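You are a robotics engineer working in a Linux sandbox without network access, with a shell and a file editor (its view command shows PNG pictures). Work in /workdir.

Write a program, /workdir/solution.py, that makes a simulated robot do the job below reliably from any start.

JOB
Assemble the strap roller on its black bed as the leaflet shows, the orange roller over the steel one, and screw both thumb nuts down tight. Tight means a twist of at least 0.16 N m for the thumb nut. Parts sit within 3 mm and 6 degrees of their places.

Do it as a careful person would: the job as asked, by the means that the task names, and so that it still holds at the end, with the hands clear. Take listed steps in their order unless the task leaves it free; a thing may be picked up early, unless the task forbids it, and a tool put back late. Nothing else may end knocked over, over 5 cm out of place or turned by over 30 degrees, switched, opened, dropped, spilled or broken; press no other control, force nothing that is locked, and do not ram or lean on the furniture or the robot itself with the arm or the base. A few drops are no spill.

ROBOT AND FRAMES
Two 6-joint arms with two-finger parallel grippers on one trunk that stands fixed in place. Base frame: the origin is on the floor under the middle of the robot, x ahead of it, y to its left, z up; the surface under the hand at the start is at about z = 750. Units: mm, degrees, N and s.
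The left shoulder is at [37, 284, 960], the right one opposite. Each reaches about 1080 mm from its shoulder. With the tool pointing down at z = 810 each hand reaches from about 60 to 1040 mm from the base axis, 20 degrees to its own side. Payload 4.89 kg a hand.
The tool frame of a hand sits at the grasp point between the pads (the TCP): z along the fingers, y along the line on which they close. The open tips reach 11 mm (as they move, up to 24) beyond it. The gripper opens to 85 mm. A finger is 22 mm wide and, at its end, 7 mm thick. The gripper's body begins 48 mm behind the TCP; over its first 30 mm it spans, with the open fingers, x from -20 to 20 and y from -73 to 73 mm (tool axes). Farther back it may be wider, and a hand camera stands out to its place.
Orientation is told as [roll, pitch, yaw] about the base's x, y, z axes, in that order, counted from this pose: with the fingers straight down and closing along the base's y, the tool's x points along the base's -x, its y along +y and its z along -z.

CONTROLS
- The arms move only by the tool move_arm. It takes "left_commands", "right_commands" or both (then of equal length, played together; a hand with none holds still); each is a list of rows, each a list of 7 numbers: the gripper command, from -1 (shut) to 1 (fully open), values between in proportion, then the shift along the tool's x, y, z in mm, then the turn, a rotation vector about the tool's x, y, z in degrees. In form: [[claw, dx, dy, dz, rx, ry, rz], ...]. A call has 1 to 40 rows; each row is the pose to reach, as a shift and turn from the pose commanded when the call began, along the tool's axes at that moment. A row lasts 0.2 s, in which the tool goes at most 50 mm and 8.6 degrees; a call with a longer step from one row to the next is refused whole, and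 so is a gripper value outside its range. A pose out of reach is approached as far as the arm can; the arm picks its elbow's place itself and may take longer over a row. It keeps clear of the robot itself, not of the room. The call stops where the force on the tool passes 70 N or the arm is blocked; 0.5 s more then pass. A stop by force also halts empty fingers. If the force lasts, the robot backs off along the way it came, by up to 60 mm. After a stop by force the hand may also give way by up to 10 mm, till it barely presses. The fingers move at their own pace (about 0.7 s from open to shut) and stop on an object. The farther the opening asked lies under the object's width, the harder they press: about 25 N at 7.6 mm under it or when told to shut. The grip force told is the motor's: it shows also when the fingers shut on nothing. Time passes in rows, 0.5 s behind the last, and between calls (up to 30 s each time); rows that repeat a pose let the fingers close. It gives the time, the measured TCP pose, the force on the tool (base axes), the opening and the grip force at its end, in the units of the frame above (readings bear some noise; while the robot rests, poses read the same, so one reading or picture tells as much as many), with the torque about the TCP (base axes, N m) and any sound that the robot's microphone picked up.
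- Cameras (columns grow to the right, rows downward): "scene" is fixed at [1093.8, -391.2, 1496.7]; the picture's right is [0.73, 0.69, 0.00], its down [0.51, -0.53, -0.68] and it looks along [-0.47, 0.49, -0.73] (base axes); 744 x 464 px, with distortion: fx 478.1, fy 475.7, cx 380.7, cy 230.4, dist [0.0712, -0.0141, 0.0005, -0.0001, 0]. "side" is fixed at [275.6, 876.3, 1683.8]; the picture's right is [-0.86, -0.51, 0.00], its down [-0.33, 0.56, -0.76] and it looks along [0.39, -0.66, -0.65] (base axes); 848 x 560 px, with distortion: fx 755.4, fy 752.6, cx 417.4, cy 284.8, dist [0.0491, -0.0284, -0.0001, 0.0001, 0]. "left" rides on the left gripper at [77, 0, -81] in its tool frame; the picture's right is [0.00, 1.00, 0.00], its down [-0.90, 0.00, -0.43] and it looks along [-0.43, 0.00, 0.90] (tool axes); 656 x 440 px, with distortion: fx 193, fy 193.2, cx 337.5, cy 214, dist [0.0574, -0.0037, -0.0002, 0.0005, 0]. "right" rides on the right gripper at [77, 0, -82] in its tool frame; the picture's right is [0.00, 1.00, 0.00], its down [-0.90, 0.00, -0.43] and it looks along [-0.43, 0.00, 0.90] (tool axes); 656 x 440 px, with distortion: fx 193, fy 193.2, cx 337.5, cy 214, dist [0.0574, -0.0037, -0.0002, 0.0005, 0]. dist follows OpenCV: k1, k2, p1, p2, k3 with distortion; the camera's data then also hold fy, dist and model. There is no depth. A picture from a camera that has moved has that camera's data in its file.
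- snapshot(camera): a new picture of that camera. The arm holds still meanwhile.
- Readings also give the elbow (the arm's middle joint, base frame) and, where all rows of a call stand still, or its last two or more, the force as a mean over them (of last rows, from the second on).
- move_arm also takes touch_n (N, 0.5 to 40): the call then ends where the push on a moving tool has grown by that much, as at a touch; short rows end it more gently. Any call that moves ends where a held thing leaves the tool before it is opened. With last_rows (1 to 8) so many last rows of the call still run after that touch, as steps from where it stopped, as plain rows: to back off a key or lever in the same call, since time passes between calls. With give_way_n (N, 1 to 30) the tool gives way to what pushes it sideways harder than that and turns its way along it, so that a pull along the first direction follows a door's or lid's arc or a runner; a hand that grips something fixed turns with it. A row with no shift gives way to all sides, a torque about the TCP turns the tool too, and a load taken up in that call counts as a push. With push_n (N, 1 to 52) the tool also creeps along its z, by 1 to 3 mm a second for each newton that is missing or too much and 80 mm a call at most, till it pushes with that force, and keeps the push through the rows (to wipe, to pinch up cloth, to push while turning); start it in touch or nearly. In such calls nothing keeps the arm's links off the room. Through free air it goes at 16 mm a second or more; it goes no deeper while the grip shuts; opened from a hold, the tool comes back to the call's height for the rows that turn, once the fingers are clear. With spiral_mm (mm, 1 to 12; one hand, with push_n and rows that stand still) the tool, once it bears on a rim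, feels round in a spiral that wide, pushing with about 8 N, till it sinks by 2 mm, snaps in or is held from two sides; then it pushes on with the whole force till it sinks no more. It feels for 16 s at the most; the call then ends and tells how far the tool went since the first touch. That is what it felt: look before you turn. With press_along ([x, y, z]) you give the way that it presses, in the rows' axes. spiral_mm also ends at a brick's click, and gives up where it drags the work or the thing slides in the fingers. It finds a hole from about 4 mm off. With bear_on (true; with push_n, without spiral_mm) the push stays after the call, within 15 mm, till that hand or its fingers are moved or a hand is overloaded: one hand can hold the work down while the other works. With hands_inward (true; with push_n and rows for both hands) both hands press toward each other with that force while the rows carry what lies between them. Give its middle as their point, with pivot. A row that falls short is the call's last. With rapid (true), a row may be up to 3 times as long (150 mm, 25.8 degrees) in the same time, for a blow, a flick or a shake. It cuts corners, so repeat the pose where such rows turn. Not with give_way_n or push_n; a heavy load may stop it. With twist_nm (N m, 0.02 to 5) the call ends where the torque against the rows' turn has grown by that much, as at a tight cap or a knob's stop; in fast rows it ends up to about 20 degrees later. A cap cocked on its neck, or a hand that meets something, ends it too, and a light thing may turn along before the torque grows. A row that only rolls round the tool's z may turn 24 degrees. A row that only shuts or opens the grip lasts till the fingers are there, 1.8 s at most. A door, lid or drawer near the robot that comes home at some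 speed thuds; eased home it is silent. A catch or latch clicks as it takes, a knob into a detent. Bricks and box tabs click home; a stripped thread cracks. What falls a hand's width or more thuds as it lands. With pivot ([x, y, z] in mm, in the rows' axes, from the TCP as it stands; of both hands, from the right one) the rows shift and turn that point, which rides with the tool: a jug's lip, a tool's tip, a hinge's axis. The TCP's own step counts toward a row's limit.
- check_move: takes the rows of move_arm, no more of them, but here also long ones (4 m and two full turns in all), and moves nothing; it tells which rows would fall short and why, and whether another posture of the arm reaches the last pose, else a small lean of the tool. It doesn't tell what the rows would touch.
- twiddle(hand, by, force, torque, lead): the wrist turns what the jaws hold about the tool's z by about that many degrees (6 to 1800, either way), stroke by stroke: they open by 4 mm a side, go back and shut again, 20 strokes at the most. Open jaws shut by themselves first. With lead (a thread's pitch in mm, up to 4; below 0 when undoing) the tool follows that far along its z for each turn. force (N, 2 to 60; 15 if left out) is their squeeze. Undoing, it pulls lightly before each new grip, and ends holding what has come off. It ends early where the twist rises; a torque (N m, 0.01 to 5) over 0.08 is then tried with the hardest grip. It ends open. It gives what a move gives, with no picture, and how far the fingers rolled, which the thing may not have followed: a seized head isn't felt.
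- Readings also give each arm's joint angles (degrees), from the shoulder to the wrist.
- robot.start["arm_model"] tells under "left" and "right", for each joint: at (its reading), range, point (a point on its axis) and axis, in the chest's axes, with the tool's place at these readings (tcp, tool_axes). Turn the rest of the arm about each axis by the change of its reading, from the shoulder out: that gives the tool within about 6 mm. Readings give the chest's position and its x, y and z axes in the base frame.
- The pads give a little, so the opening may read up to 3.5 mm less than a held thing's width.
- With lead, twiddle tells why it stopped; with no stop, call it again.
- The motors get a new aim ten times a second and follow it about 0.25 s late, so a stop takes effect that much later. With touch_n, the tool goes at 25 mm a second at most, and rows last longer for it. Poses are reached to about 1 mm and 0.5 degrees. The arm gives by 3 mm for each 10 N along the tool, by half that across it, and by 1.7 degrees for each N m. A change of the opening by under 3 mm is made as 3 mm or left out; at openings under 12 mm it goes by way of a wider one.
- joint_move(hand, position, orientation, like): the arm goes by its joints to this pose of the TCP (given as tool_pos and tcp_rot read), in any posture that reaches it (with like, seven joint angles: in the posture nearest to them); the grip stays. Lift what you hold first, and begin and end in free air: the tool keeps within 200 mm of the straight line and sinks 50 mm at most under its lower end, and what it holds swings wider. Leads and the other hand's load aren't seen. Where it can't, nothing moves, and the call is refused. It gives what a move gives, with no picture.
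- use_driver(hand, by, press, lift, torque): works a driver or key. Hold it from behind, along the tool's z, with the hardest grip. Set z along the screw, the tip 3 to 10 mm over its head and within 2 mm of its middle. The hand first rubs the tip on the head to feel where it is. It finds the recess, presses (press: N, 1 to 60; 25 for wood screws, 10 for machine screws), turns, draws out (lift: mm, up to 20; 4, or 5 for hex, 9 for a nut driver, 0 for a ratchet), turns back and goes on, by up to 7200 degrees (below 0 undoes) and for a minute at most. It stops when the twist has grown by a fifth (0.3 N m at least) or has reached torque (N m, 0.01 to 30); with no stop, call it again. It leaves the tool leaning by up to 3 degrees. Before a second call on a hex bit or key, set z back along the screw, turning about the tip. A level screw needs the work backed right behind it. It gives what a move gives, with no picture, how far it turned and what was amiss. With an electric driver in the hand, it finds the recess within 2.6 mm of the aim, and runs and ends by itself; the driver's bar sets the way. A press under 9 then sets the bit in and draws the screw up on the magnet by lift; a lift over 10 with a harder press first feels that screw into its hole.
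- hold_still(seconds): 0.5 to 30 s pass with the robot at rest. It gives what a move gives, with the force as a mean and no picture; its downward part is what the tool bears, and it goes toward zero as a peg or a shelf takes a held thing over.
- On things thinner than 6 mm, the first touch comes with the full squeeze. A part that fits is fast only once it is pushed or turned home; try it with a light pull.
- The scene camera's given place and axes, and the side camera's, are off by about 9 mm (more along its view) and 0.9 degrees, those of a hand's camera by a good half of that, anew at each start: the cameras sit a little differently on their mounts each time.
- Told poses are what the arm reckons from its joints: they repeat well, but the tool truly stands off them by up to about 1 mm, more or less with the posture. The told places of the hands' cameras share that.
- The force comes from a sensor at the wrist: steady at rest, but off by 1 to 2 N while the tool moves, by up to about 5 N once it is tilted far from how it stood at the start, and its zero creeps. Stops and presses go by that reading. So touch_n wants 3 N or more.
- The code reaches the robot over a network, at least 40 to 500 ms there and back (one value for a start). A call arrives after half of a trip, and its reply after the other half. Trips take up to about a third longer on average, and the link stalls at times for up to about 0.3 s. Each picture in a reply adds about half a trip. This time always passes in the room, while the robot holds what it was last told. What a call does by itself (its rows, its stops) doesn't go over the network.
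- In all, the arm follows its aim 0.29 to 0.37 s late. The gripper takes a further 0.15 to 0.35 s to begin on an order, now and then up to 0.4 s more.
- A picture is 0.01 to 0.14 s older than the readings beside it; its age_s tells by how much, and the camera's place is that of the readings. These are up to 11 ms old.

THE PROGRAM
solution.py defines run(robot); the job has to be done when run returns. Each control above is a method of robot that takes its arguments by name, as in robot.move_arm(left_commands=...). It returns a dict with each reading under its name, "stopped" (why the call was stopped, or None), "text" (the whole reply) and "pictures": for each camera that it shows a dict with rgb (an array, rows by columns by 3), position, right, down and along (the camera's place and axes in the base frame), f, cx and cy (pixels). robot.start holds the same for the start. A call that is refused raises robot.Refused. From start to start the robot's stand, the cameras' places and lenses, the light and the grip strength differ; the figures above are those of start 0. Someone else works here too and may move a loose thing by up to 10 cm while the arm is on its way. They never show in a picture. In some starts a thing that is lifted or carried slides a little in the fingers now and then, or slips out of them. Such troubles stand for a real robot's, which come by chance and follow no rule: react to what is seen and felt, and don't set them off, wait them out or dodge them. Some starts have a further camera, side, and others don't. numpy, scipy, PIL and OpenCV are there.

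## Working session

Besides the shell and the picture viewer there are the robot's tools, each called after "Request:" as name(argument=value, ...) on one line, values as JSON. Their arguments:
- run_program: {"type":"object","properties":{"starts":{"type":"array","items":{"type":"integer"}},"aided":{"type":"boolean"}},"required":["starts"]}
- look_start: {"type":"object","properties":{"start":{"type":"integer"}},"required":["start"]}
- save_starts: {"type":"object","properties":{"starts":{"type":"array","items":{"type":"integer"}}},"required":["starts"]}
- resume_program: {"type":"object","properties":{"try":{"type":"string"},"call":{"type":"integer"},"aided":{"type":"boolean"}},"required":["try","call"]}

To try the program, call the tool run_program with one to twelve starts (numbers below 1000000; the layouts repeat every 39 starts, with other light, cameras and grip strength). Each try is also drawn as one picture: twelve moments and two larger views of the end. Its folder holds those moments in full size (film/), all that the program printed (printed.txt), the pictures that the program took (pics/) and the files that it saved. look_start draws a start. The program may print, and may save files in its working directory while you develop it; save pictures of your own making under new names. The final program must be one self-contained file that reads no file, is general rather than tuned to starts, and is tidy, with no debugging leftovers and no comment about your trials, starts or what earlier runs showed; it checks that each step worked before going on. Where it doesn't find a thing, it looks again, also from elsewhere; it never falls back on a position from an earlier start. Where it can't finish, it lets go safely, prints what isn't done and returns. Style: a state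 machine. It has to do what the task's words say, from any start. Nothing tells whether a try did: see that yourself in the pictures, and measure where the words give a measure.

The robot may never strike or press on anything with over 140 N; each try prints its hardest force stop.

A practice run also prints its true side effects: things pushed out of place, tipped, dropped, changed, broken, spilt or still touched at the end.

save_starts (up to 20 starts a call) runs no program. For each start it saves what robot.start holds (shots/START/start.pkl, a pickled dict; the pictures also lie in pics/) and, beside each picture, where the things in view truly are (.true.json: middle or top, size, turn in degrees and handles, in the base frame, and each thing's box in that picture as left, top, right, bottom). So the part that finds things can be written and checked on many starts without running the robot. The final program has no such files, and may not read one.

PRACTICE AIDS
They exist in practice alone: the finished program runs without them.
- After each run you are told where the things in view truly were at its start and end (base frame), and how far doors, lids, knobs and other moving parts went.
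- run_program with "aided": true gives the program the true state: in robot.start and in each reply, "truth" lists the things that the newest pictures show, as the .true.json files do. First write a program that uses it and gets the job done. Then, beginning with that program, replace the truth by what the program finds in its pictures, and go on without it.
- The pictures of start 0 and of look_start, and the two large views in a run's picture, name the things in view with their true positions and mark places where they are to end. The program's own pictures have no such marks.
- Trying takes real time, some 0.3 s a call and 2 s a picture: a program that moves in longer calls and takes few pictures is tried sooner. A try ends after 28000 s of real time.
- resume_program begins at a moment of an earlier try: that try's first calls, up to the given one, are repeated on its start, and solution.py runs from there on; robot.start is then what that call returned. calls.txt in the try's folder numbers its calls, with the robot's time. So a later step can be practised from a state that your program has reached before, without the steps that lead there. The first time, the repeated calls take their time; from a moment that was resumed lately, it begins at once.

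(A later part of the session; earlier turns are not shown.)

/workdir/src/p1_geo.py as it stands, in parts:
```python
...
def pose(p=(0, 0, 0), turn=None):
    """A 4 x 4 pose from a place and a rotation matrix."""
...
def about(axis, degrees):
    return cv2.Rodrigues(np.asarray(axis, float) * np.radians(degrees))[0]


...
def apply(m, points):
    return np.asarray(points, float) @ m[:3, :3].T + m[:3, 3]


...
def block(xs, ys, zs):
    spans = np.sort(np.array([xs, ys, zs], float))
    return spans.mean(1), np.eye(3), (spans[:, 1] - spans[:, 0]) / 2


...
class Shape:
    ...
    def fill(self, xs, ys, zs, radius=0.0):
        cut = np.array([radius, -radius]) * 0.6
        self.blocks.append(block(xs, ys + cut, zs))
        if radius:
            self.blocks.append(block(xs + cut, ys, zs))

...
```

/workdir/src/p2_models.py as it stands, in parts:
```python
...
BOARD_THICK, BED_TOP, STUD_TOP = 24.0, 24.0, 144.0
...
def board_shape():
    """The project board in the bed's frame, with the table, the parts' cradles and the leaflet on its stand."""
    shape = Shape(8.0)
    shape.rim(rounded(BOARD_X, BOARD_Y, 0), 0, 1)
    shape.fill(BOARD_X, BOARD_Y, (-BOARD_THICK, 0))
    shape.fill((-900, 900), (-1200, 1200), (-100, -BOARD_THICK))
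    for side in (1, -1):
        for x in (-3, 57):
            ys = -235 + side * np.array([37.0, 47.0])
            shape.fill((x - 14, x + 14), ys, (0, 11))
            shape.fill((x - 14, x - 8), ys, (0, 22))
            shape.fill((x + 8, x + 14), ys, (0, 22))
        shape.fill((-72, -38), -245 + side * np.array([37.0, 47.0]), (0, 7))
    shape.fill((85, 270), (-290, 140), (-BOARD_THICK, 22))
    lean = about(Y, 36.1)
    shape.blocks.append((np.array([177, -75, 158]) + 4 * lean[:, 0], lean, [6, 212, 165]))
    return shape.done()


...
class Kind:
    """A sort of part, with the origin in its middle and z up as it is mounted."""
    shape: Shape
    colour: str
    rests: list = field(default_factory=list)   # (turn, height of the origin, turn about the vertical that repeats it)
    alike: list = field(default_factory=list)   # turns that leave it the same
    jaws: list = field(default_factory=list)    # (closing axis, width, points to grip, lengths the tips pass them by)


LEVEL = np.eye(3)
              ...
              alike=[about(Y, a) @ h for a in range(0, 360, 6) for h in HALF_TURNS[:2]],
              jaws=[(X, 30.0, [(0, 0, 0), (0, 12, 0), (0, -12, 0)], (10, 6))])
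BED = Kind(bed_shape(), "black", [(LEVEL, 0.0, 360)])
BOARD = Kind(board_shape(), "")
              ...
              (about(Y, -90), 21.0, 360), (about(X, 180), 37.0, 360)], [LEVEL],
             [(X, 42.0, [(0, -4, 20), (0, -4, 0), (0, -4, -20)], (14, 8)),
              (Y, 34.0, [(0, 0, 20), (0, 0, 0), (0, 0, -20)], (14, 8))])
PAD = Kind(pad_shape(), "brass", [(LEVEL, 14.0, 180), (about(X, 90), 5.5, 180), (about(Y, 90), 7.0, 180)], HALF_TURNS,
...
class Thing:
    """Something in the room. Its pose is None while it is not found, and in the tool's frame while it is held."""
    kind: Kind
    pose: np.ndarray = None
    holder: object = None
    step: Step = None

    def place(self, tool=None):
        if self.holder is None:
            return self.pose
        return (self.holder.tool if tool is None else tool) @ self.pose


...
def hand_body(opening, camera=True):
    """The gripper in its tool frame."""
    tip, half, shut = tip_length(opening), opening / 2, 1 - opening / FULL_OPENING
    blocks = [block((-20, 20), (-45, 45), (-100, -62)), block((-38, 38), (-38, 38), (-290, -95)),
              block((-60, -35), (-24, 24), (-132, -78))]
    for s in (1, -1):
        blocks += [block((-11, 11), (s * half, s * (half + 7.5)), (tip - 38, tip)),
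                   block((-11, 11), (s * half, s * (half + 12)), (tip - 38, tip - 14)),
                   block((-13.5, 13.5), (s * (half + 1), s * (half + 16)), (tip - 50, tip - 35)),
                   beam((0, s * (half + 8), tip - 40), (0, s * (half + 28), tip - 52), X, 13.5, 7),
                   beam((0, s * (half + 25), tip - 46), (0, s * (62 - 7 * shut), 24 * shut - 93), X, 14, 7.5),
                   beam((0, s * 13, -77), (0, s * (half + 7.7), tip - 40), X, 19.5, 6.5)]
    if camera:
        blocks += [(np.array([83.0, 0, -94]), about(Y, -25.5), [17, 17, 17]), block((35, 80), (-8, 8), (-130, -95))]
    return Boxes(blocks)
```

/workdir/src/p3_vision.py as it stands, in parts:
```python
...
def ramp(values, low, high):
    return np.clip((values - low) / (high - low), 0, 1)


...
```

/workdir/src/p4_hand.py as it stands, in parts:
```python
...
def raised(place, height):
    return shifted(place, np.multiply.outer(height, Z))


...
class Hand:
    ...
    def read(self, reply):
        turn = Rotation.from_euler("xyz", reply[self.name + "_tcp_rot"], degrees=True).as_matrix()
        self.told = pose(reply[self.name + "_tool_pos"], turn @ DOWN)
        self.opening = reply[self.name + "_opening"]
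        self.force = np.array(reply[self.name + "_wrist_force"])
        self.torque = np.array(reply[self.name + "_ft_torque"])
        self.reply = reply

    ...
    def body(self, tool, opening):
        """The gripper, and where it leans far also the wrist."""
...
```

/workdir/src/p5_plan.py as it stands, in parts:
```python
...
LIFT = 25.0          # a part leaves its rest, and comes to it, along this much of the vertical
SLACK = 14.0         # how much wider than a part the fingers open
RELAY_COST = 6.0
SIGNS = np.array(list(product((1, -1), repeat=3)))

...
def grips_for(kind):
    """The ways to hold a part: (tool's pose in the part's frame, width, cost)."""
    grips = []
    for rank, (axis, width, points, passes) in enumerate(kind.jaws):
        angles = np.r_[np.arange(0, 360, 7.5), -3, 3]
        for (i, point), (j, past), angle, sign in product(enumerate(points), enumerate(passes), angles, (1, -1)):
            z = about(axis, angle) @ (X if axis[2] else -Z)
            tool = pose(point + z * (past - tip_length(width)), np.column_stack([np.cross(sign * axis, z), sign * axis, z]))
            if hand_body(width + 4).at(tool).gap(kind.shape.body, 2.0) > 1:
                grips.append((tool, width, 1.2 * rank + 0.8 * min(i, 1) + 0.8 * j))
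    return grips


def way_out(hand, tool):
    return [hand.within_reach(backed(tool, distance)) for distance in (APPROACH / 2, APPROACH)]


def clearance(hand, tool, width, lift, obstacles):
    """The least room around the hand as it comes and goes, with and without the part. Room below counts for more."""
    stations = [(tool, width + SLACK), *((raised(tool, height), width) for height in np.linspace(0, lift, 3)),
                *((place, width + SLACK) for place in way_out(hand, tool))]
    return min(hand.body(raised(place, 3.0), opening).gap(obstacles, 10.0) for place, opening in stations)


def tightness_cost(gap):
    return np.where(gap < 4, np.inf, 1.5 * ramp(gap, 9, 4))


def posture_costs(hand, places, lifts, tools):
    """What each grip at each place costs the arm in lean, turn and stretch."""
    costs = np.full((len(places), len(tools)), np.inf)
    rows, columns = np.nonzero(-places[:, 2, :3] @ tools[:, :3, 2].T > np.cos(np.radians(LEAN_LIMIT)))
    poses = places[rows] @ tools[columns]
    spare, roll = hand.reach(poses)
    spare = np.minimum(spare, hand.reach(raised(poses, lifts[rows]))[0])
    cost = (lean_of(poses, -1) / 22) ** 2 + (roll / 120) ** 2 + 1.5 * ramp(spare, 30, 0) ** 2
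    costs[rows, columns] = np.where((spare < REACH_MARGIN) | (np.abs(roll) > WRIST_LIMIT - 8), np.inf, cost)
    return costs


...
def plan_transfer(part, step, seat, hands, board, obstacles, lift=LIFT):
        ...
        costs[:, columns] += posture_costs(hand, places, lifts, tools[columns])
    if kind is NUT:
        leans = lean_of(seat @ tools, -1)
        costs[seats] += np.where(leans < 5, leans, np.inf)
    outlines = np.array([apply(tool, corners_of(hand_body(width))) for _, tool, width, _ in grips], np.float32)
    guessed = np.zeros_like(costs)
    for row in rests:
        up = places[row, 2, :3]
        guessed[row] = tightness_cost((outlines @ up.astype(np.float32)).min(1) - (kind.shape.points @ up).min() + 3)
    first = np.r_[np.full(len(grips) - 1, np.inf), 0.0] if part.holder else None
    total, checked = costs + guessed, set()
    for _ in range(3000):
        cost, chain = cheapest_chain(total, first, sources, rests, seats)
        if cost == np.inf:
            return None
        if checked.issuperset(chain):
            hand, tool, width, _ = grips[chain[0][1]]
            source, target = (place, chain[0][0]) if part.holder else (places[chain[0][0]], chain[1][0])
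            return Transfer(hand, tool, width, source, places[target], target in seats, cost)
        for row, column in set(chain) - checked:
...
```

```bash
cd /workdir; python3 - <<'E'
s=open('src/p1_geo.py').read()
s=s.replace("""        cut = np.array([radius, -radius]) * 0.6
""","""        xs, ys, cut = np.sort(xs), np.sort(ys), np.array([radius, -radius]) * 0.6
""")
open('src/p1_geo.py','w').write(s)
s=open('src/p2_models.py').read()
s=s.replace("shape.fill((85, 270), (-290, 140), (-BOARD_THICK, 22))","shape.fill((85, 270), (-295, 145), (-BOARD_THICK, 24))")
s=s.replace("np.array([177, -75, 158]) + 4 * lean[:, 0], lean, [6, 212, 165]","np.array([177, -75, 158]) + 9 * lean[:, 0], lean, [6, 212, 165]")
s=s.replace("(10, 6))])\nBED","(10, 7))])\nBED")
open('src/p2_models.py','w').write(s)
s=open('src/p5_plan.py').read()
s=s.replace("SLACK = 14.0         # how much wider than a part the fingers open","SLACK = 6.0          # the fingers open at least this much wider than a part")
s=s.replace('''def clearance(hand, tool, width, lift, obstacles):''','''def clearance(hand, tool, width, lift, obstacles, slack=SLACK):''')
s=s.replace("(tool, width + SLACK)","(tool, width + slack)").replace("(place, width + SLACK)","(place, width + slack)")
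s=s.replace("raised(place, 3.0), opening","raised(place, 1.5), opening").replace("np.where(gap < 4, np.inf, 1.5 * ramp(gap, 9, 4))","np.where(gap < 1.5, np.inf, 3.0 * ramp(gap, 9, 1.5) ** 2)")
s=s.replace("(kind.shape.points @ up).min() + 3)","(kind.shape.points @ up).min() + 1.5)")
open('src/p5_plan.py','w').write(s)
E
python3 dev/t3.py | sed -n 10,14p;  python3 dev/t2.py 0 1 5
```

```text
steel roller 536
  src -0.2 0.0 30.0 [ 0.1   0.   -0.99] [0. 1. 0.] [  0.   0. -10.] [(np.float64(2.5), 4, [184.0, -75.0, 153.0]), (np.float64(-0.3), 3, [184.0, -75.0, 153.0])]
  src -0.2 0.0 30.0 [ 0.1   0.   -0.99] [ 0. -1.  0.] [  0.   0. -10.] [(np.float64(2.5), 10, [184.0, -75.0, 153.0]), (np.float64(-0.3), 9, [184.0, -75.0, 153.0])]
  src 0.5 0.8 30.0 [ 0.41  0.   -0.91] [0. 1. 0.] [ 0.  0. -7.] [(np.float64(2.4), 13, [-3.0, -235.0, 19.0]), (np.float64(1.6), 3, [184.0, -75.0, 153.0])]
  src 0.5 0.8 30.0 [ 0.41  0.   -0.91] [ 0. -1.  0.] [ 0.  0. -7.] [(np.float64(2.4), 7, [-3.0, -235.0, 19.0]), (np.float64(1.6), 9, [184.0, -75.0, 153.0])]
== (760, 155)
left cheek         left  w42 cost  1.1 lean   0   0 roll  -91  -84 spare 158 129 gap 10.0  8.3 tip [ 0. -4.  6.]  top 0 t 0.3 0.0
right cheek        left  w42 cost  0.5 lean   0   0 roll   19  -76 spare  73  96 gap 10.0  8.3 tip [ 0. -4.  6.]  top 0 t 0.2 0.1
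steel roller NONE
orange roller      left  w30 cost  0.7 lean   0   0 roll  -63  -80 spare  61 142 gap 10.0 10.0 tip [ 0.  0. 10.]  top 39 t 0.2 0.1
left pressure pad  left  w14 cost  2.9 lean   0   0 roll   88  -83 spare 245 152 gap 10.0  3.0 tip [0. 0. 0.]  top 43 t 1.0 0.1
right pressure pad right w14 cost  2.7 lean   3   3 roll   66   63 spare 126  22 gap 10.0  3.0 tip [0. 0. 0.]  top 43 t 1.1 0.0
bridge bar         left  w24 cost  1.0 lean   0   0 roll  -61  -80 spare  97 130 gap  6.5 10.0 tip [ 0.  0. -9.]  top 0 t 0.2 0.1
left thumb nut     right w29 cost  7.7 lean   0   0 roll    7  -24 spare 124 135 gap  8.5  8.5 tip [ 0.  0. -2.] [ -50. -136.    8.] top 4 t 0.1 0.0
left thumb nut     left  w29 cost  0.8 lean   0   0 roll   -8    6 spare 156 145 gap  8.5  8.5 tip [ 0.  0. -2.]  top 0 t 0.1 0.1
right thumb nut    right w29 cost  1.3 lean   0   0 roll   11    3 spare 140  13 gap  8.5  8.5 tip [ 0.  0. -2.]  top 0 t 0.1 0.1
strap guide        left  w52 cost  1.4 lean  15  15 roll  -57   12 spare  34 256 gap 10.0  6.8 tip [-4.  0. -6.]  top 104 t 0.3 0.1
== (860, 105)
left cheek         left  w42 cost  1.1 lean   0   0 roll  -88  -81 spare  52  25 gap 10.0  8.3 tip [ 0. -4.  6.]  top 0 t 0.2 0.0
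right cheek        right w34 cost  6.9 lean  30  30 roll   80  -22 spare  33  59 gap 10.0  3.7 tip [-7.  0.  8.]  top 0 t 0.3 0.1
steel roller NONE
orange roller      left  w30 cost  2.6 lean  14   8 roll  -64  -80 spare  14  45 gap  7.6 10.0 tip [ 0.  1. -7.]  top 39 t 0.6 0.1
left pressure pad  left  w14 cost  2.9 lean   0   0 roll  -88  -80 spare 137  45 gap 10.0  3.0 tip [0. 0. 0.]  top 43 t 0.9 0.0
right pressure pad left  w14 cost  2.9 lean   3   3 roll  -69  -76 spare  43  20 gap 10.0  3.0 tip [ 0. -0.  0.]  top 43 t 0.6 0.0
bridge bar         left  w24 cost  2.5 lean  15  15 roll  -64  -82 spare  28  46 gap  8.8 10.0 tip [ 0.  1. -4.]  top 0 t 0.1 0.1
left thumb nut     right w29 cost  7.7 lean   0   0 roll   11  -18 spare  40  74 gap  8.5  8.5 tip [ 0.  0. -2.] [ -50. -136.    8.] top 4 t 0.1 0.0
left thumb nut     left  w29 cost  0.8 lean   0   0 roll   -8    8 spare  44  39 gap  8.5  8.5 tip [ 0.  0. -2.]  top 0 t 0.1 0.1
right thumb nut    right w29 cost 11.5 lean   0   0 roll   15  -18 spare  52  74 gap  8.5  8.5 tip [ 0.  0. -2.] [ -50. -136.    8.] top 4 t 0.1 0.0
right thumb nut    left  w29 cost  4.6 lean   3   3 roll   -8  -14 spare  58  11 gap  7.9  7.9 tip [ 0. -0. -1.]  top 0 t 0.1 0.1
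strap guide        right w52 cost  1.9 lean  15  15 roll   94  -27 spare 145  38 gap 10.0  6.8 tip [-4.  0. -6.]  top 104 t 0.2 0.1
== (860, 5)
left cheek         left  w42 cost  2.3 lean  15  15 roll  -85  -78 spare  46  18 gap 10.0  7.1 tip [ 0. -8.  6.]  top 0 t 0.2 0.0
right cheek        right w34 cost  6.4 lean  15  15 roll   84  -17 spare  39  51 gap 10.0  1.5 tip [-2.  0. 12.]  top 0 t 0.3 0.1
steel roller NONE
orange roller      right w30 cost  1.2 lean   3   7 roll   87   71 spare 103  20 gap  9.9  8.7 tip [  0.  -1. -10.]  top 39 t 0.2 0.1
left pressure pad  left  w14 cost  3.1 lean   8   8 roll  -83  -76 spare 121  23 gap 10.0  3.0 tip [ 0. -1.  0.]  top 43 t 0.7 0.0
right pressure pad right w14 cost  3.2 lean   8   8 roll   80   75 spare 111  20 gap 10.0  3.0 tip [ 0. -1.  0.]  top 43 t 0.7 0.0
bridge bar         right w24 cost  3.4 lean  15  15 roll   92   74 spare 167  10 gap  8.8 10.0 tip [ 0.  1. -4.]  top 0 t 0.2 0.1
left thumb nut     right w29 cost  9.8 lean   8   8 roll  -13    1 spare  90  15 gap  7.1  7.1 tip [ 0. -1. -1.] [-50. 140.   8.] top 124 t 0.1 0.1
left thumb nut     left  w29 cost  1.9 lean   0   0 roll   10   15 spare 120   5 gap  8.5  8.5 tip [ 0.  0. -2.]  top 0 t 0.1 0.1
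right thumb nut    right w29 cost  4.3 lean   3   3 roll   -8   15 spare  75  16 gap  7.9  8.2 tip [ 0. -0. -1.]  top 0 t 0.1 0.1
strap guide        right w52 cost  1.5 lean   8   8 roll  -86  -21 spare 145  65 gap 10.0  5.2 tip [ 2.  0. -6.]  top 104 t 0.2 0.1
```

```bash
cd /workdir; python3 - <<'E'
s=open('src/p2_models.py').read()
s=s.replace("""    lean = about(Y, 36.1)
    shape.blocks.append((np.array([177, -75, 158]) + 9 * lean[:, 0], lean, [6, 212, 165]))
""","""    sheet = pose([80.5, -75, 25], about(Y, 36.1))
    for xs, zs in (((7, 15), (0, 30)), ((0, 12), (30, 330))):   # a finger may brush the sheet's lower edge
        middle, _, half = block(xs, (-212, 212), zs)
        shape.blocks.append((apply(sheet, middle), sheet[:3, :3], half))
""")
s=s.replace("(0, -4, -20)], (14, 8)),","(0, -4, -20)], (14, 8, 2)),").replace("(0, 0, -20)], (14, 8))])","(0, 0, -20)], (14, 8, 2))])")
s=s.replace("""    step: Step = None

""","""    step: Step = None
    last_seen: np.ndarray = None

""")
open('src/p2_models.py','w').write(s)
E
python3 dev/t3.py | sed -n 10,14p;  python3 dev/t2.py | grep -v -e nut -e pad
```

```text
steel roller 536
  src 1.7 0.0 30.0 [ 0.1   0.   -0.99] [0. 1. 0.] [  0.   0. -10.] [(np.float64(4.6), 3, [178.0, -75.0, 0.0]), (np.float64(1.7), 3, [178.0, -75.0, 0.0])]
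  src 1.7 0.0 30.0 [ 0.1   0.   -0.99] [ 0. -1.  0.] [  0.   0. -10.] [(np.float64(4.6), 9, [178.0, -75.0, 0.0]), (np.float64(1.7), 9, [178.0, -75.0, 0.0])]
  src 1.6 0.0 30.0 [ 0.1  -0.05 -0.99] [ 0.01  1.   -0.05] [  0.  -1. -10.] [(np.float64(4.3), 7, [191.0, -75.0, 167.0]), (np.float64(1.6), 3, [178.0, -75.0, 0.0])]
  src 1.6 0.0 30.0 [ 0.1  -0.05 -0.99] [-0.01 -1.    0.05] [  0.  -1. -10.] [(np.float64(4.3), 13, [191.0, -75.0, 167.0]), (np.float64(1.6), 9, [178.0, -75.0, 0.0])]
== (760, 155)
left cheek         left  w42 cost  1.1 lean   0   0 roll  -91  -84 spare 158 129 gap 10.0  8.3 tip [ 0. -4.  6.]  top 0 t 0.5 0.0
right cheek        left  w42 cost  0.5 lean   0   0 roll   19  -76 spare  73  96 gap 10.0  8.3 tip [ 0. -4.  6.]  top 0 t 0.2 0.1
steel roller NONE
orange roller      left  w30 cost  0.7 lean   0   0 roll  -63  -80 spare  61 142 gap 10.0 10.0 tip [ 0.  0. 10.]  top 39 t 0.2 0.1
bridge bar         left  w24 cost  1.0 lean   0   0 roll  -61  -80 spare  97 130 gap  6.5 10.0 tip [ 0.  0. -9.]  top 0 t 0.2 0.1
strap guide        left  w52 cost  1.4 lean  15  15 roll  -57   12 spare  34 256 gap 10.0  6.8 tip [-4.  0. -6.]  top 104 t 0.3 0.1
== (860, 105)
left cheek         left  w42 cost  1.1 lean   0   0 roll  -88  -81 spare  52  25 gap 10.0  8.3 tip [ 0. -4.  6.]  top 0 t 0.2 0.0
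right cheek        right w34 cost  6.9 lean  30  30 roll   80  -22 spare  33  59 gap 10.0  3.7 tip [-7.  0.  8.]  top 0 t 0.4 0.1
steel roller       right w30 cost  4.9 lean   6  24 roll   80   64 spare  41  28 gap  1.7  8.5 tip [  0.   0. -10.]  top 48 t 4.9 0.1
orange roller      left  w30 cost  2.6 lean  14   8 roll  -64  -80 spare  14  45 gap  7.6  9.6 tip [ 0.  1. -7.]  top 39 t 0.6 0.1
bridge bar         left  w24 cost  2.5 lean  15  15 roll  -64  -82 spare  28  46 gap  8.8 10.0 tip [ 0.  1. -4.]  top 0 t 0.1 0.1
strap guide        right w52 cost  1.9 lean  15  15 roll   94  -27 spare 145  38 gap 10.0  6.8 tip [-4.  0. -6.]  top 104 t 0.1 0.1
== (760, 55)
left cheek         left  w42 cost  0.9 lean   0   0 roll  -84  -76 spare 136  96 gap 10.0  8.3 tip [ 0. -4.  6.]  top 0 t 0.2 0.0
right cheek        left  w42 cost  0.5 lean   0   0 roll   25  -69 spare  21  53 gap 10.0  8.3 tip [ 0. -4.  6.]  top 0 t 0.3 0.1
steel roller NONE
orange roller      right w30 cost  0.8 lean   0   0 roll   81   65 spare 182  48 gap 10.0 10.0 tip [  0.   0. -10.]  top 39 t 0.1 0.1
bridge bar         left  w24 cost  0.9 lean   0   0 roll  -55  -72 spare  32  91 gap  6.5 10.0 tip [ 0.  0. -9.]  top 0 t 0.1 0.1
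strap guide        right w52 cost  1.6 lean   8   8 roll  -89  -27 spare 236 121 gap 10.0  5.2 tip [ 2.  0. -6.]  top 104 t 0.3 0.1
== (810, 155)
left cheek         left  w42 cost  1.1 lean   0   0 roll  -91  -84 spare 109  84 gap 10.0  8.3 tip [ 0. -4.  6.]  top 0 t 0.2 0.0
right cheek        left  w42 cost  0.5 lean   0   0 roll   18  -77 spare  28  53 gap 10.0  8.3 tip [ 0. -4.  6.]  top 0 t 0.2 0.1
steel roller       right w30 cost  4.8 lean   6  24 roll   76   60 spare  69  36 gap  1.7  8.5 tip [  0.   0. -10.]  top 48 t 9.0 0.1
orange roller      left  w30 cost  0.8 lean   3   3 roll  -66  -81 spare  28 100 gap  9.9  9.4 tip [  0.  -1. -10.]  top 39 t 0.1 0.1
bridge bar         left  w24 cost  1.1 lean   0   0 roll  -63  -80 spare  57  85 gap  6.5 10.0 tip [ 0.  0. -9.]  top 0 t 0.1 0.1
strap guide        right w52 cost  1.8 lean   8   8 roll   88  -31 spare 180  20 gap 10.0  5.2 tip [ 2.  0. -6.]  top 104 t 0.1 0.0
== (810, 105)
left cheek         left  w42 cost  1.0 lean   0   0 roll  -87  -80 spare 100  70 gap 10.0  8.3 tip [ 0. -4.  6.]  top 0 t 0.2 0.0
right cheek        left  w42 cost  1.1 lean   3   3 roll   21  -74 spare  17  39 gap  6.5  8.4 tip [ 0. -3.  6.]  top 0 t 0.2 0.0
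steel roller       right w30 cost  4.8 lean  10  10 roll   81   65 spare  99  22 gap  1.8  8.2 tip [ 0. -1. -7.]  top 39 t 7.9 0.1
orange roller      left  w30 cost  1.0 lean   7   3 roll  -62  -78 spare  22  84 gap  7.6  9.4 tip [  0.   1. -10.]  top 39 t 0.1 0.1
bridge bar         left  w24 cost  1.0 lean   0   0 roll  -60  -77 spare  27  67 gap  6.5 10.0 tip [ 0.  0. -9.]  top 0 t 0.1 0.1
strap guide        right w52 cost  1.6 lean   8   8 roll   92  -28 spare 190  51 gap 10.0  5.2 tip [ 2.  0. -6.]  top 104 t 0.2 0.0
== (860, 5)
left cheek         left  w42 cost  2.3 lean  15  15 roll  -85  -78 spare  46  18 gap 10.0  7.1 tip [ 0. -8.  6.]  top 0 t 0.2 0.0
right cheek        right w34 cost  6.0 lean   8   8 roll   82  -16 spare  28  18 gap 10.0  2.5 tip [-0.  0. 18.]  top 0 t 0.3 0.0
steel roller       right w30 cost  4.9 lean  10  10 roll   88   72 spare  75  29 gap  1.8  8.2 tip [ 0. -1. -7.]  top 39 t 4.9 0.1
orange roller      right w30 cost  1.2 lean   3   7 roll   87   71 spare 103  20 gap  9.9  7.7 tip [  0.  -1. -10.]  top 39 t 0.1 0.1
bridge bar         right w24 cost  3.4 lean  15  15 roll   92   74 spare 167  10 gap  8.8 10.0 tip [ 0.  1. -4.]  top 0 t 0.2 0.1
strap guide        right w52 cost  1.5 lean   8   8 roll  -86  -21 spare 145  65 gap 10.0  5.2 tip [ 2.  0. -6.]  top 104 t 0.2 0.1
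== (810, 55)
left cheek         left  w42 cost  0.9 lean   0   0 roll  -84  -77 spare  88  53 gap 10.0  8.3 tip [ 0. -4.  6.]  top 0 t 0.2 0.0
right cheek        right w42 cost  1.4 lean   3   3 roll  -14 -110 spare  38  14 gap 10.0  8.1 tip [ 0. -5.  6.]  top 0 t 0.2 0.0
steel roller       right w30 cost  4.8 lean  10   8 roll   85   69 spare 113  24 gap  1.8  8.2 tip [ 0. -1. -7.]  top 39 t 7.2 0.1
orange roller      right w30 cost  0.8 lean   0   6 roll   82   66 spare 134  31 gap 10.0  9.2 tip [  0.   0. -10.]  top 39 t 0.1 0.1
bridge bar         left  w24 cost  1.9 lean   7   7 roll  -59  -76 spare  17  63 gap  5.1 10.0 tip [ 0. -1.  9.]  top 0 t 0.2 0.1
strap guide        right w52 cost  1.6 lean   8   8 roll  -89  -25 spare 187  81 gap 10.0  5.2 tip [ 2.  0. -6.]  top 104 t 0.2 0.1
== (760, 105)
left cheek         left  w42 cost  1.0 lean   0   0 roll  -87  -80 spare 149 114 gap 10.0  8.3 tip [ 0. -4.  6.]  top 0 t 0.2 0.0
right cheek        left  w42 cost  0.4 lean   0   0 roll   22  -72 spare  48  76 gap 10.0  8.3 tip [ 0. -4.  6.]  top 0 t 0.2 0.0
steel roller NONE
orange roller      left  w30 cost  0.7 lean   0   0 roll  -60  -76 spare  31 123 gap 10.0 10.0 tip [  0.   0. -10.]  top 39 t 0.1 0.1
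bridge bar         left  w24 cost  1.0 lean   0   0 roll  -58  -76 spare  65 112 gap  6.5 10.0 tip [ 0.  0. -9.]  top 0 t 0.1 0.1
strap guide        right w52 cost  1.6 lean   8   8 roll   92  -30 spare 239  90 gap 10.0  5.2 tip [ 2.  0. -6.]  top 104 t 0.2 0.0
```

```bash
cd /workdir; python3 - <<'E'
s=open('src/p2_models.py').read()
s=s.replace("(s * half, s * (half + 7.5)), (tip - 38, tip))","(s * half, s * (half + 7)), (tip - 38, tip))").replace("(tip - 38, tip - 14)","(tip - 38, tip - 17)")
s=s.replace("""lengths the tips pass them by)
""","""lengths the tips pass them by)
    swing: float = 180.0                        # how far a grip may lean about the closing axis
""")
s=s.replace("(10, 7))])\nBED","(10, 7))], swing=25.0)\nBED")
open('src/p2_models.py','w').write(s)
s=open('src/p5_plan.py').read()
s=s.replace("angles = np.r_[np.arange(0, 360, 7.5), -3, 3]","angles = [angle for angle in (*np.arange(-180, 180, 7.5), -3, 3) if abs(angle) <= kind.swing]")
a=s.index("    stations = [(tool"); b=s.index("def posture_costs")
s=s[:a]+'''    gap = hand.body(raised(tool, 1.5), width + slack).gap(obstacles, 10.0)
    if gap < LEAST_GAP:
        return gap
    stations = [*((raised(tool, height), width) for height in np.linspace(0, lift, 3)),
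                *((place, width + slack) for place in way_out(hand, tool))]
    return min(gap, *(hand.body(raised(place, 1.5), opening).gap(obstacles, 10.0) for place, opening in stations))


def tightness_cost(gap):
    return np.where(gap < LEAST_GAP, np.inf, 3.0 * ramp(gap, 9, LEAST_GAP) ** 2)


'''+s[b:]
s=s.replace("RELAY_COST = 6.0\n","LEAST_GAP = 1.2\nRELAY_COST = 6.0\n")
s=s.replace("for _ in range(3000):","for _ in range(12000):")
open('src/p5_plan.py','w').write(s)
E
python3 dev/t2.py | grep -e == -e steel -e NONE
```

```text
== (760, 155)
steel roller       right w30 cost  4.1 lean  10  10 roll   77   61 spare 128  33 gap  2.3  8.2 tip [ 0. -1. -7.]  top 39 t 2.1 0.1
== (860, 105)
steel roller       right w30 cost  4.3 lean   6  24 roll   80   64 spare  41  28 gap  2.2  8.7 tip [  0.   0. -10.]  top 40 t 0.8 0.1
== (760, 55)
steel roller       right w30 cost  4.1 lean  10   8 roll   84   67 spare 162  67 gap  2.3  8.2 tip [ 0. -1. -7.]  top 39 t 1.8 0.1
== (810, 155)
steel roller       right w30 cost  4.2 lean   6  24 roll   76   60 spare  69  36 gap  2.2  8.7 tip [  0.   0. -10.]  top 40 t 1.6 0.1
== (810, 105)
steel roller       right w30 cost  4.3 lean  10  10 roll   81   65 spare  99  22 gap  2.3  8.2 tip [ 0. -1. -7.]  top 39 t 1.5 0.1
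== (860, 5)
steel roller       right w30 cost  4.3 lean  10  10 roll   88   72 spare  75  29 gap  2.3  8.2 tip [ 0. -1. -7.]  top 39 t 1.2 0.1
== (810, 55)
steel roller       right w30 cost  4.2 lean  10   8 roll   85   69 spare 113  24 gap  2.3  8.2 tip [ 0. -1. -7.]  top 39 t 1.4 0.1
== (760, 105)
steel roller       right w30 cost  4.1 lean  10   8 roll   81   64 spare 146  40 gap  2.3  8.2 tip [ 0. -1. -7.]  top 39 t 2.4 0.1
```

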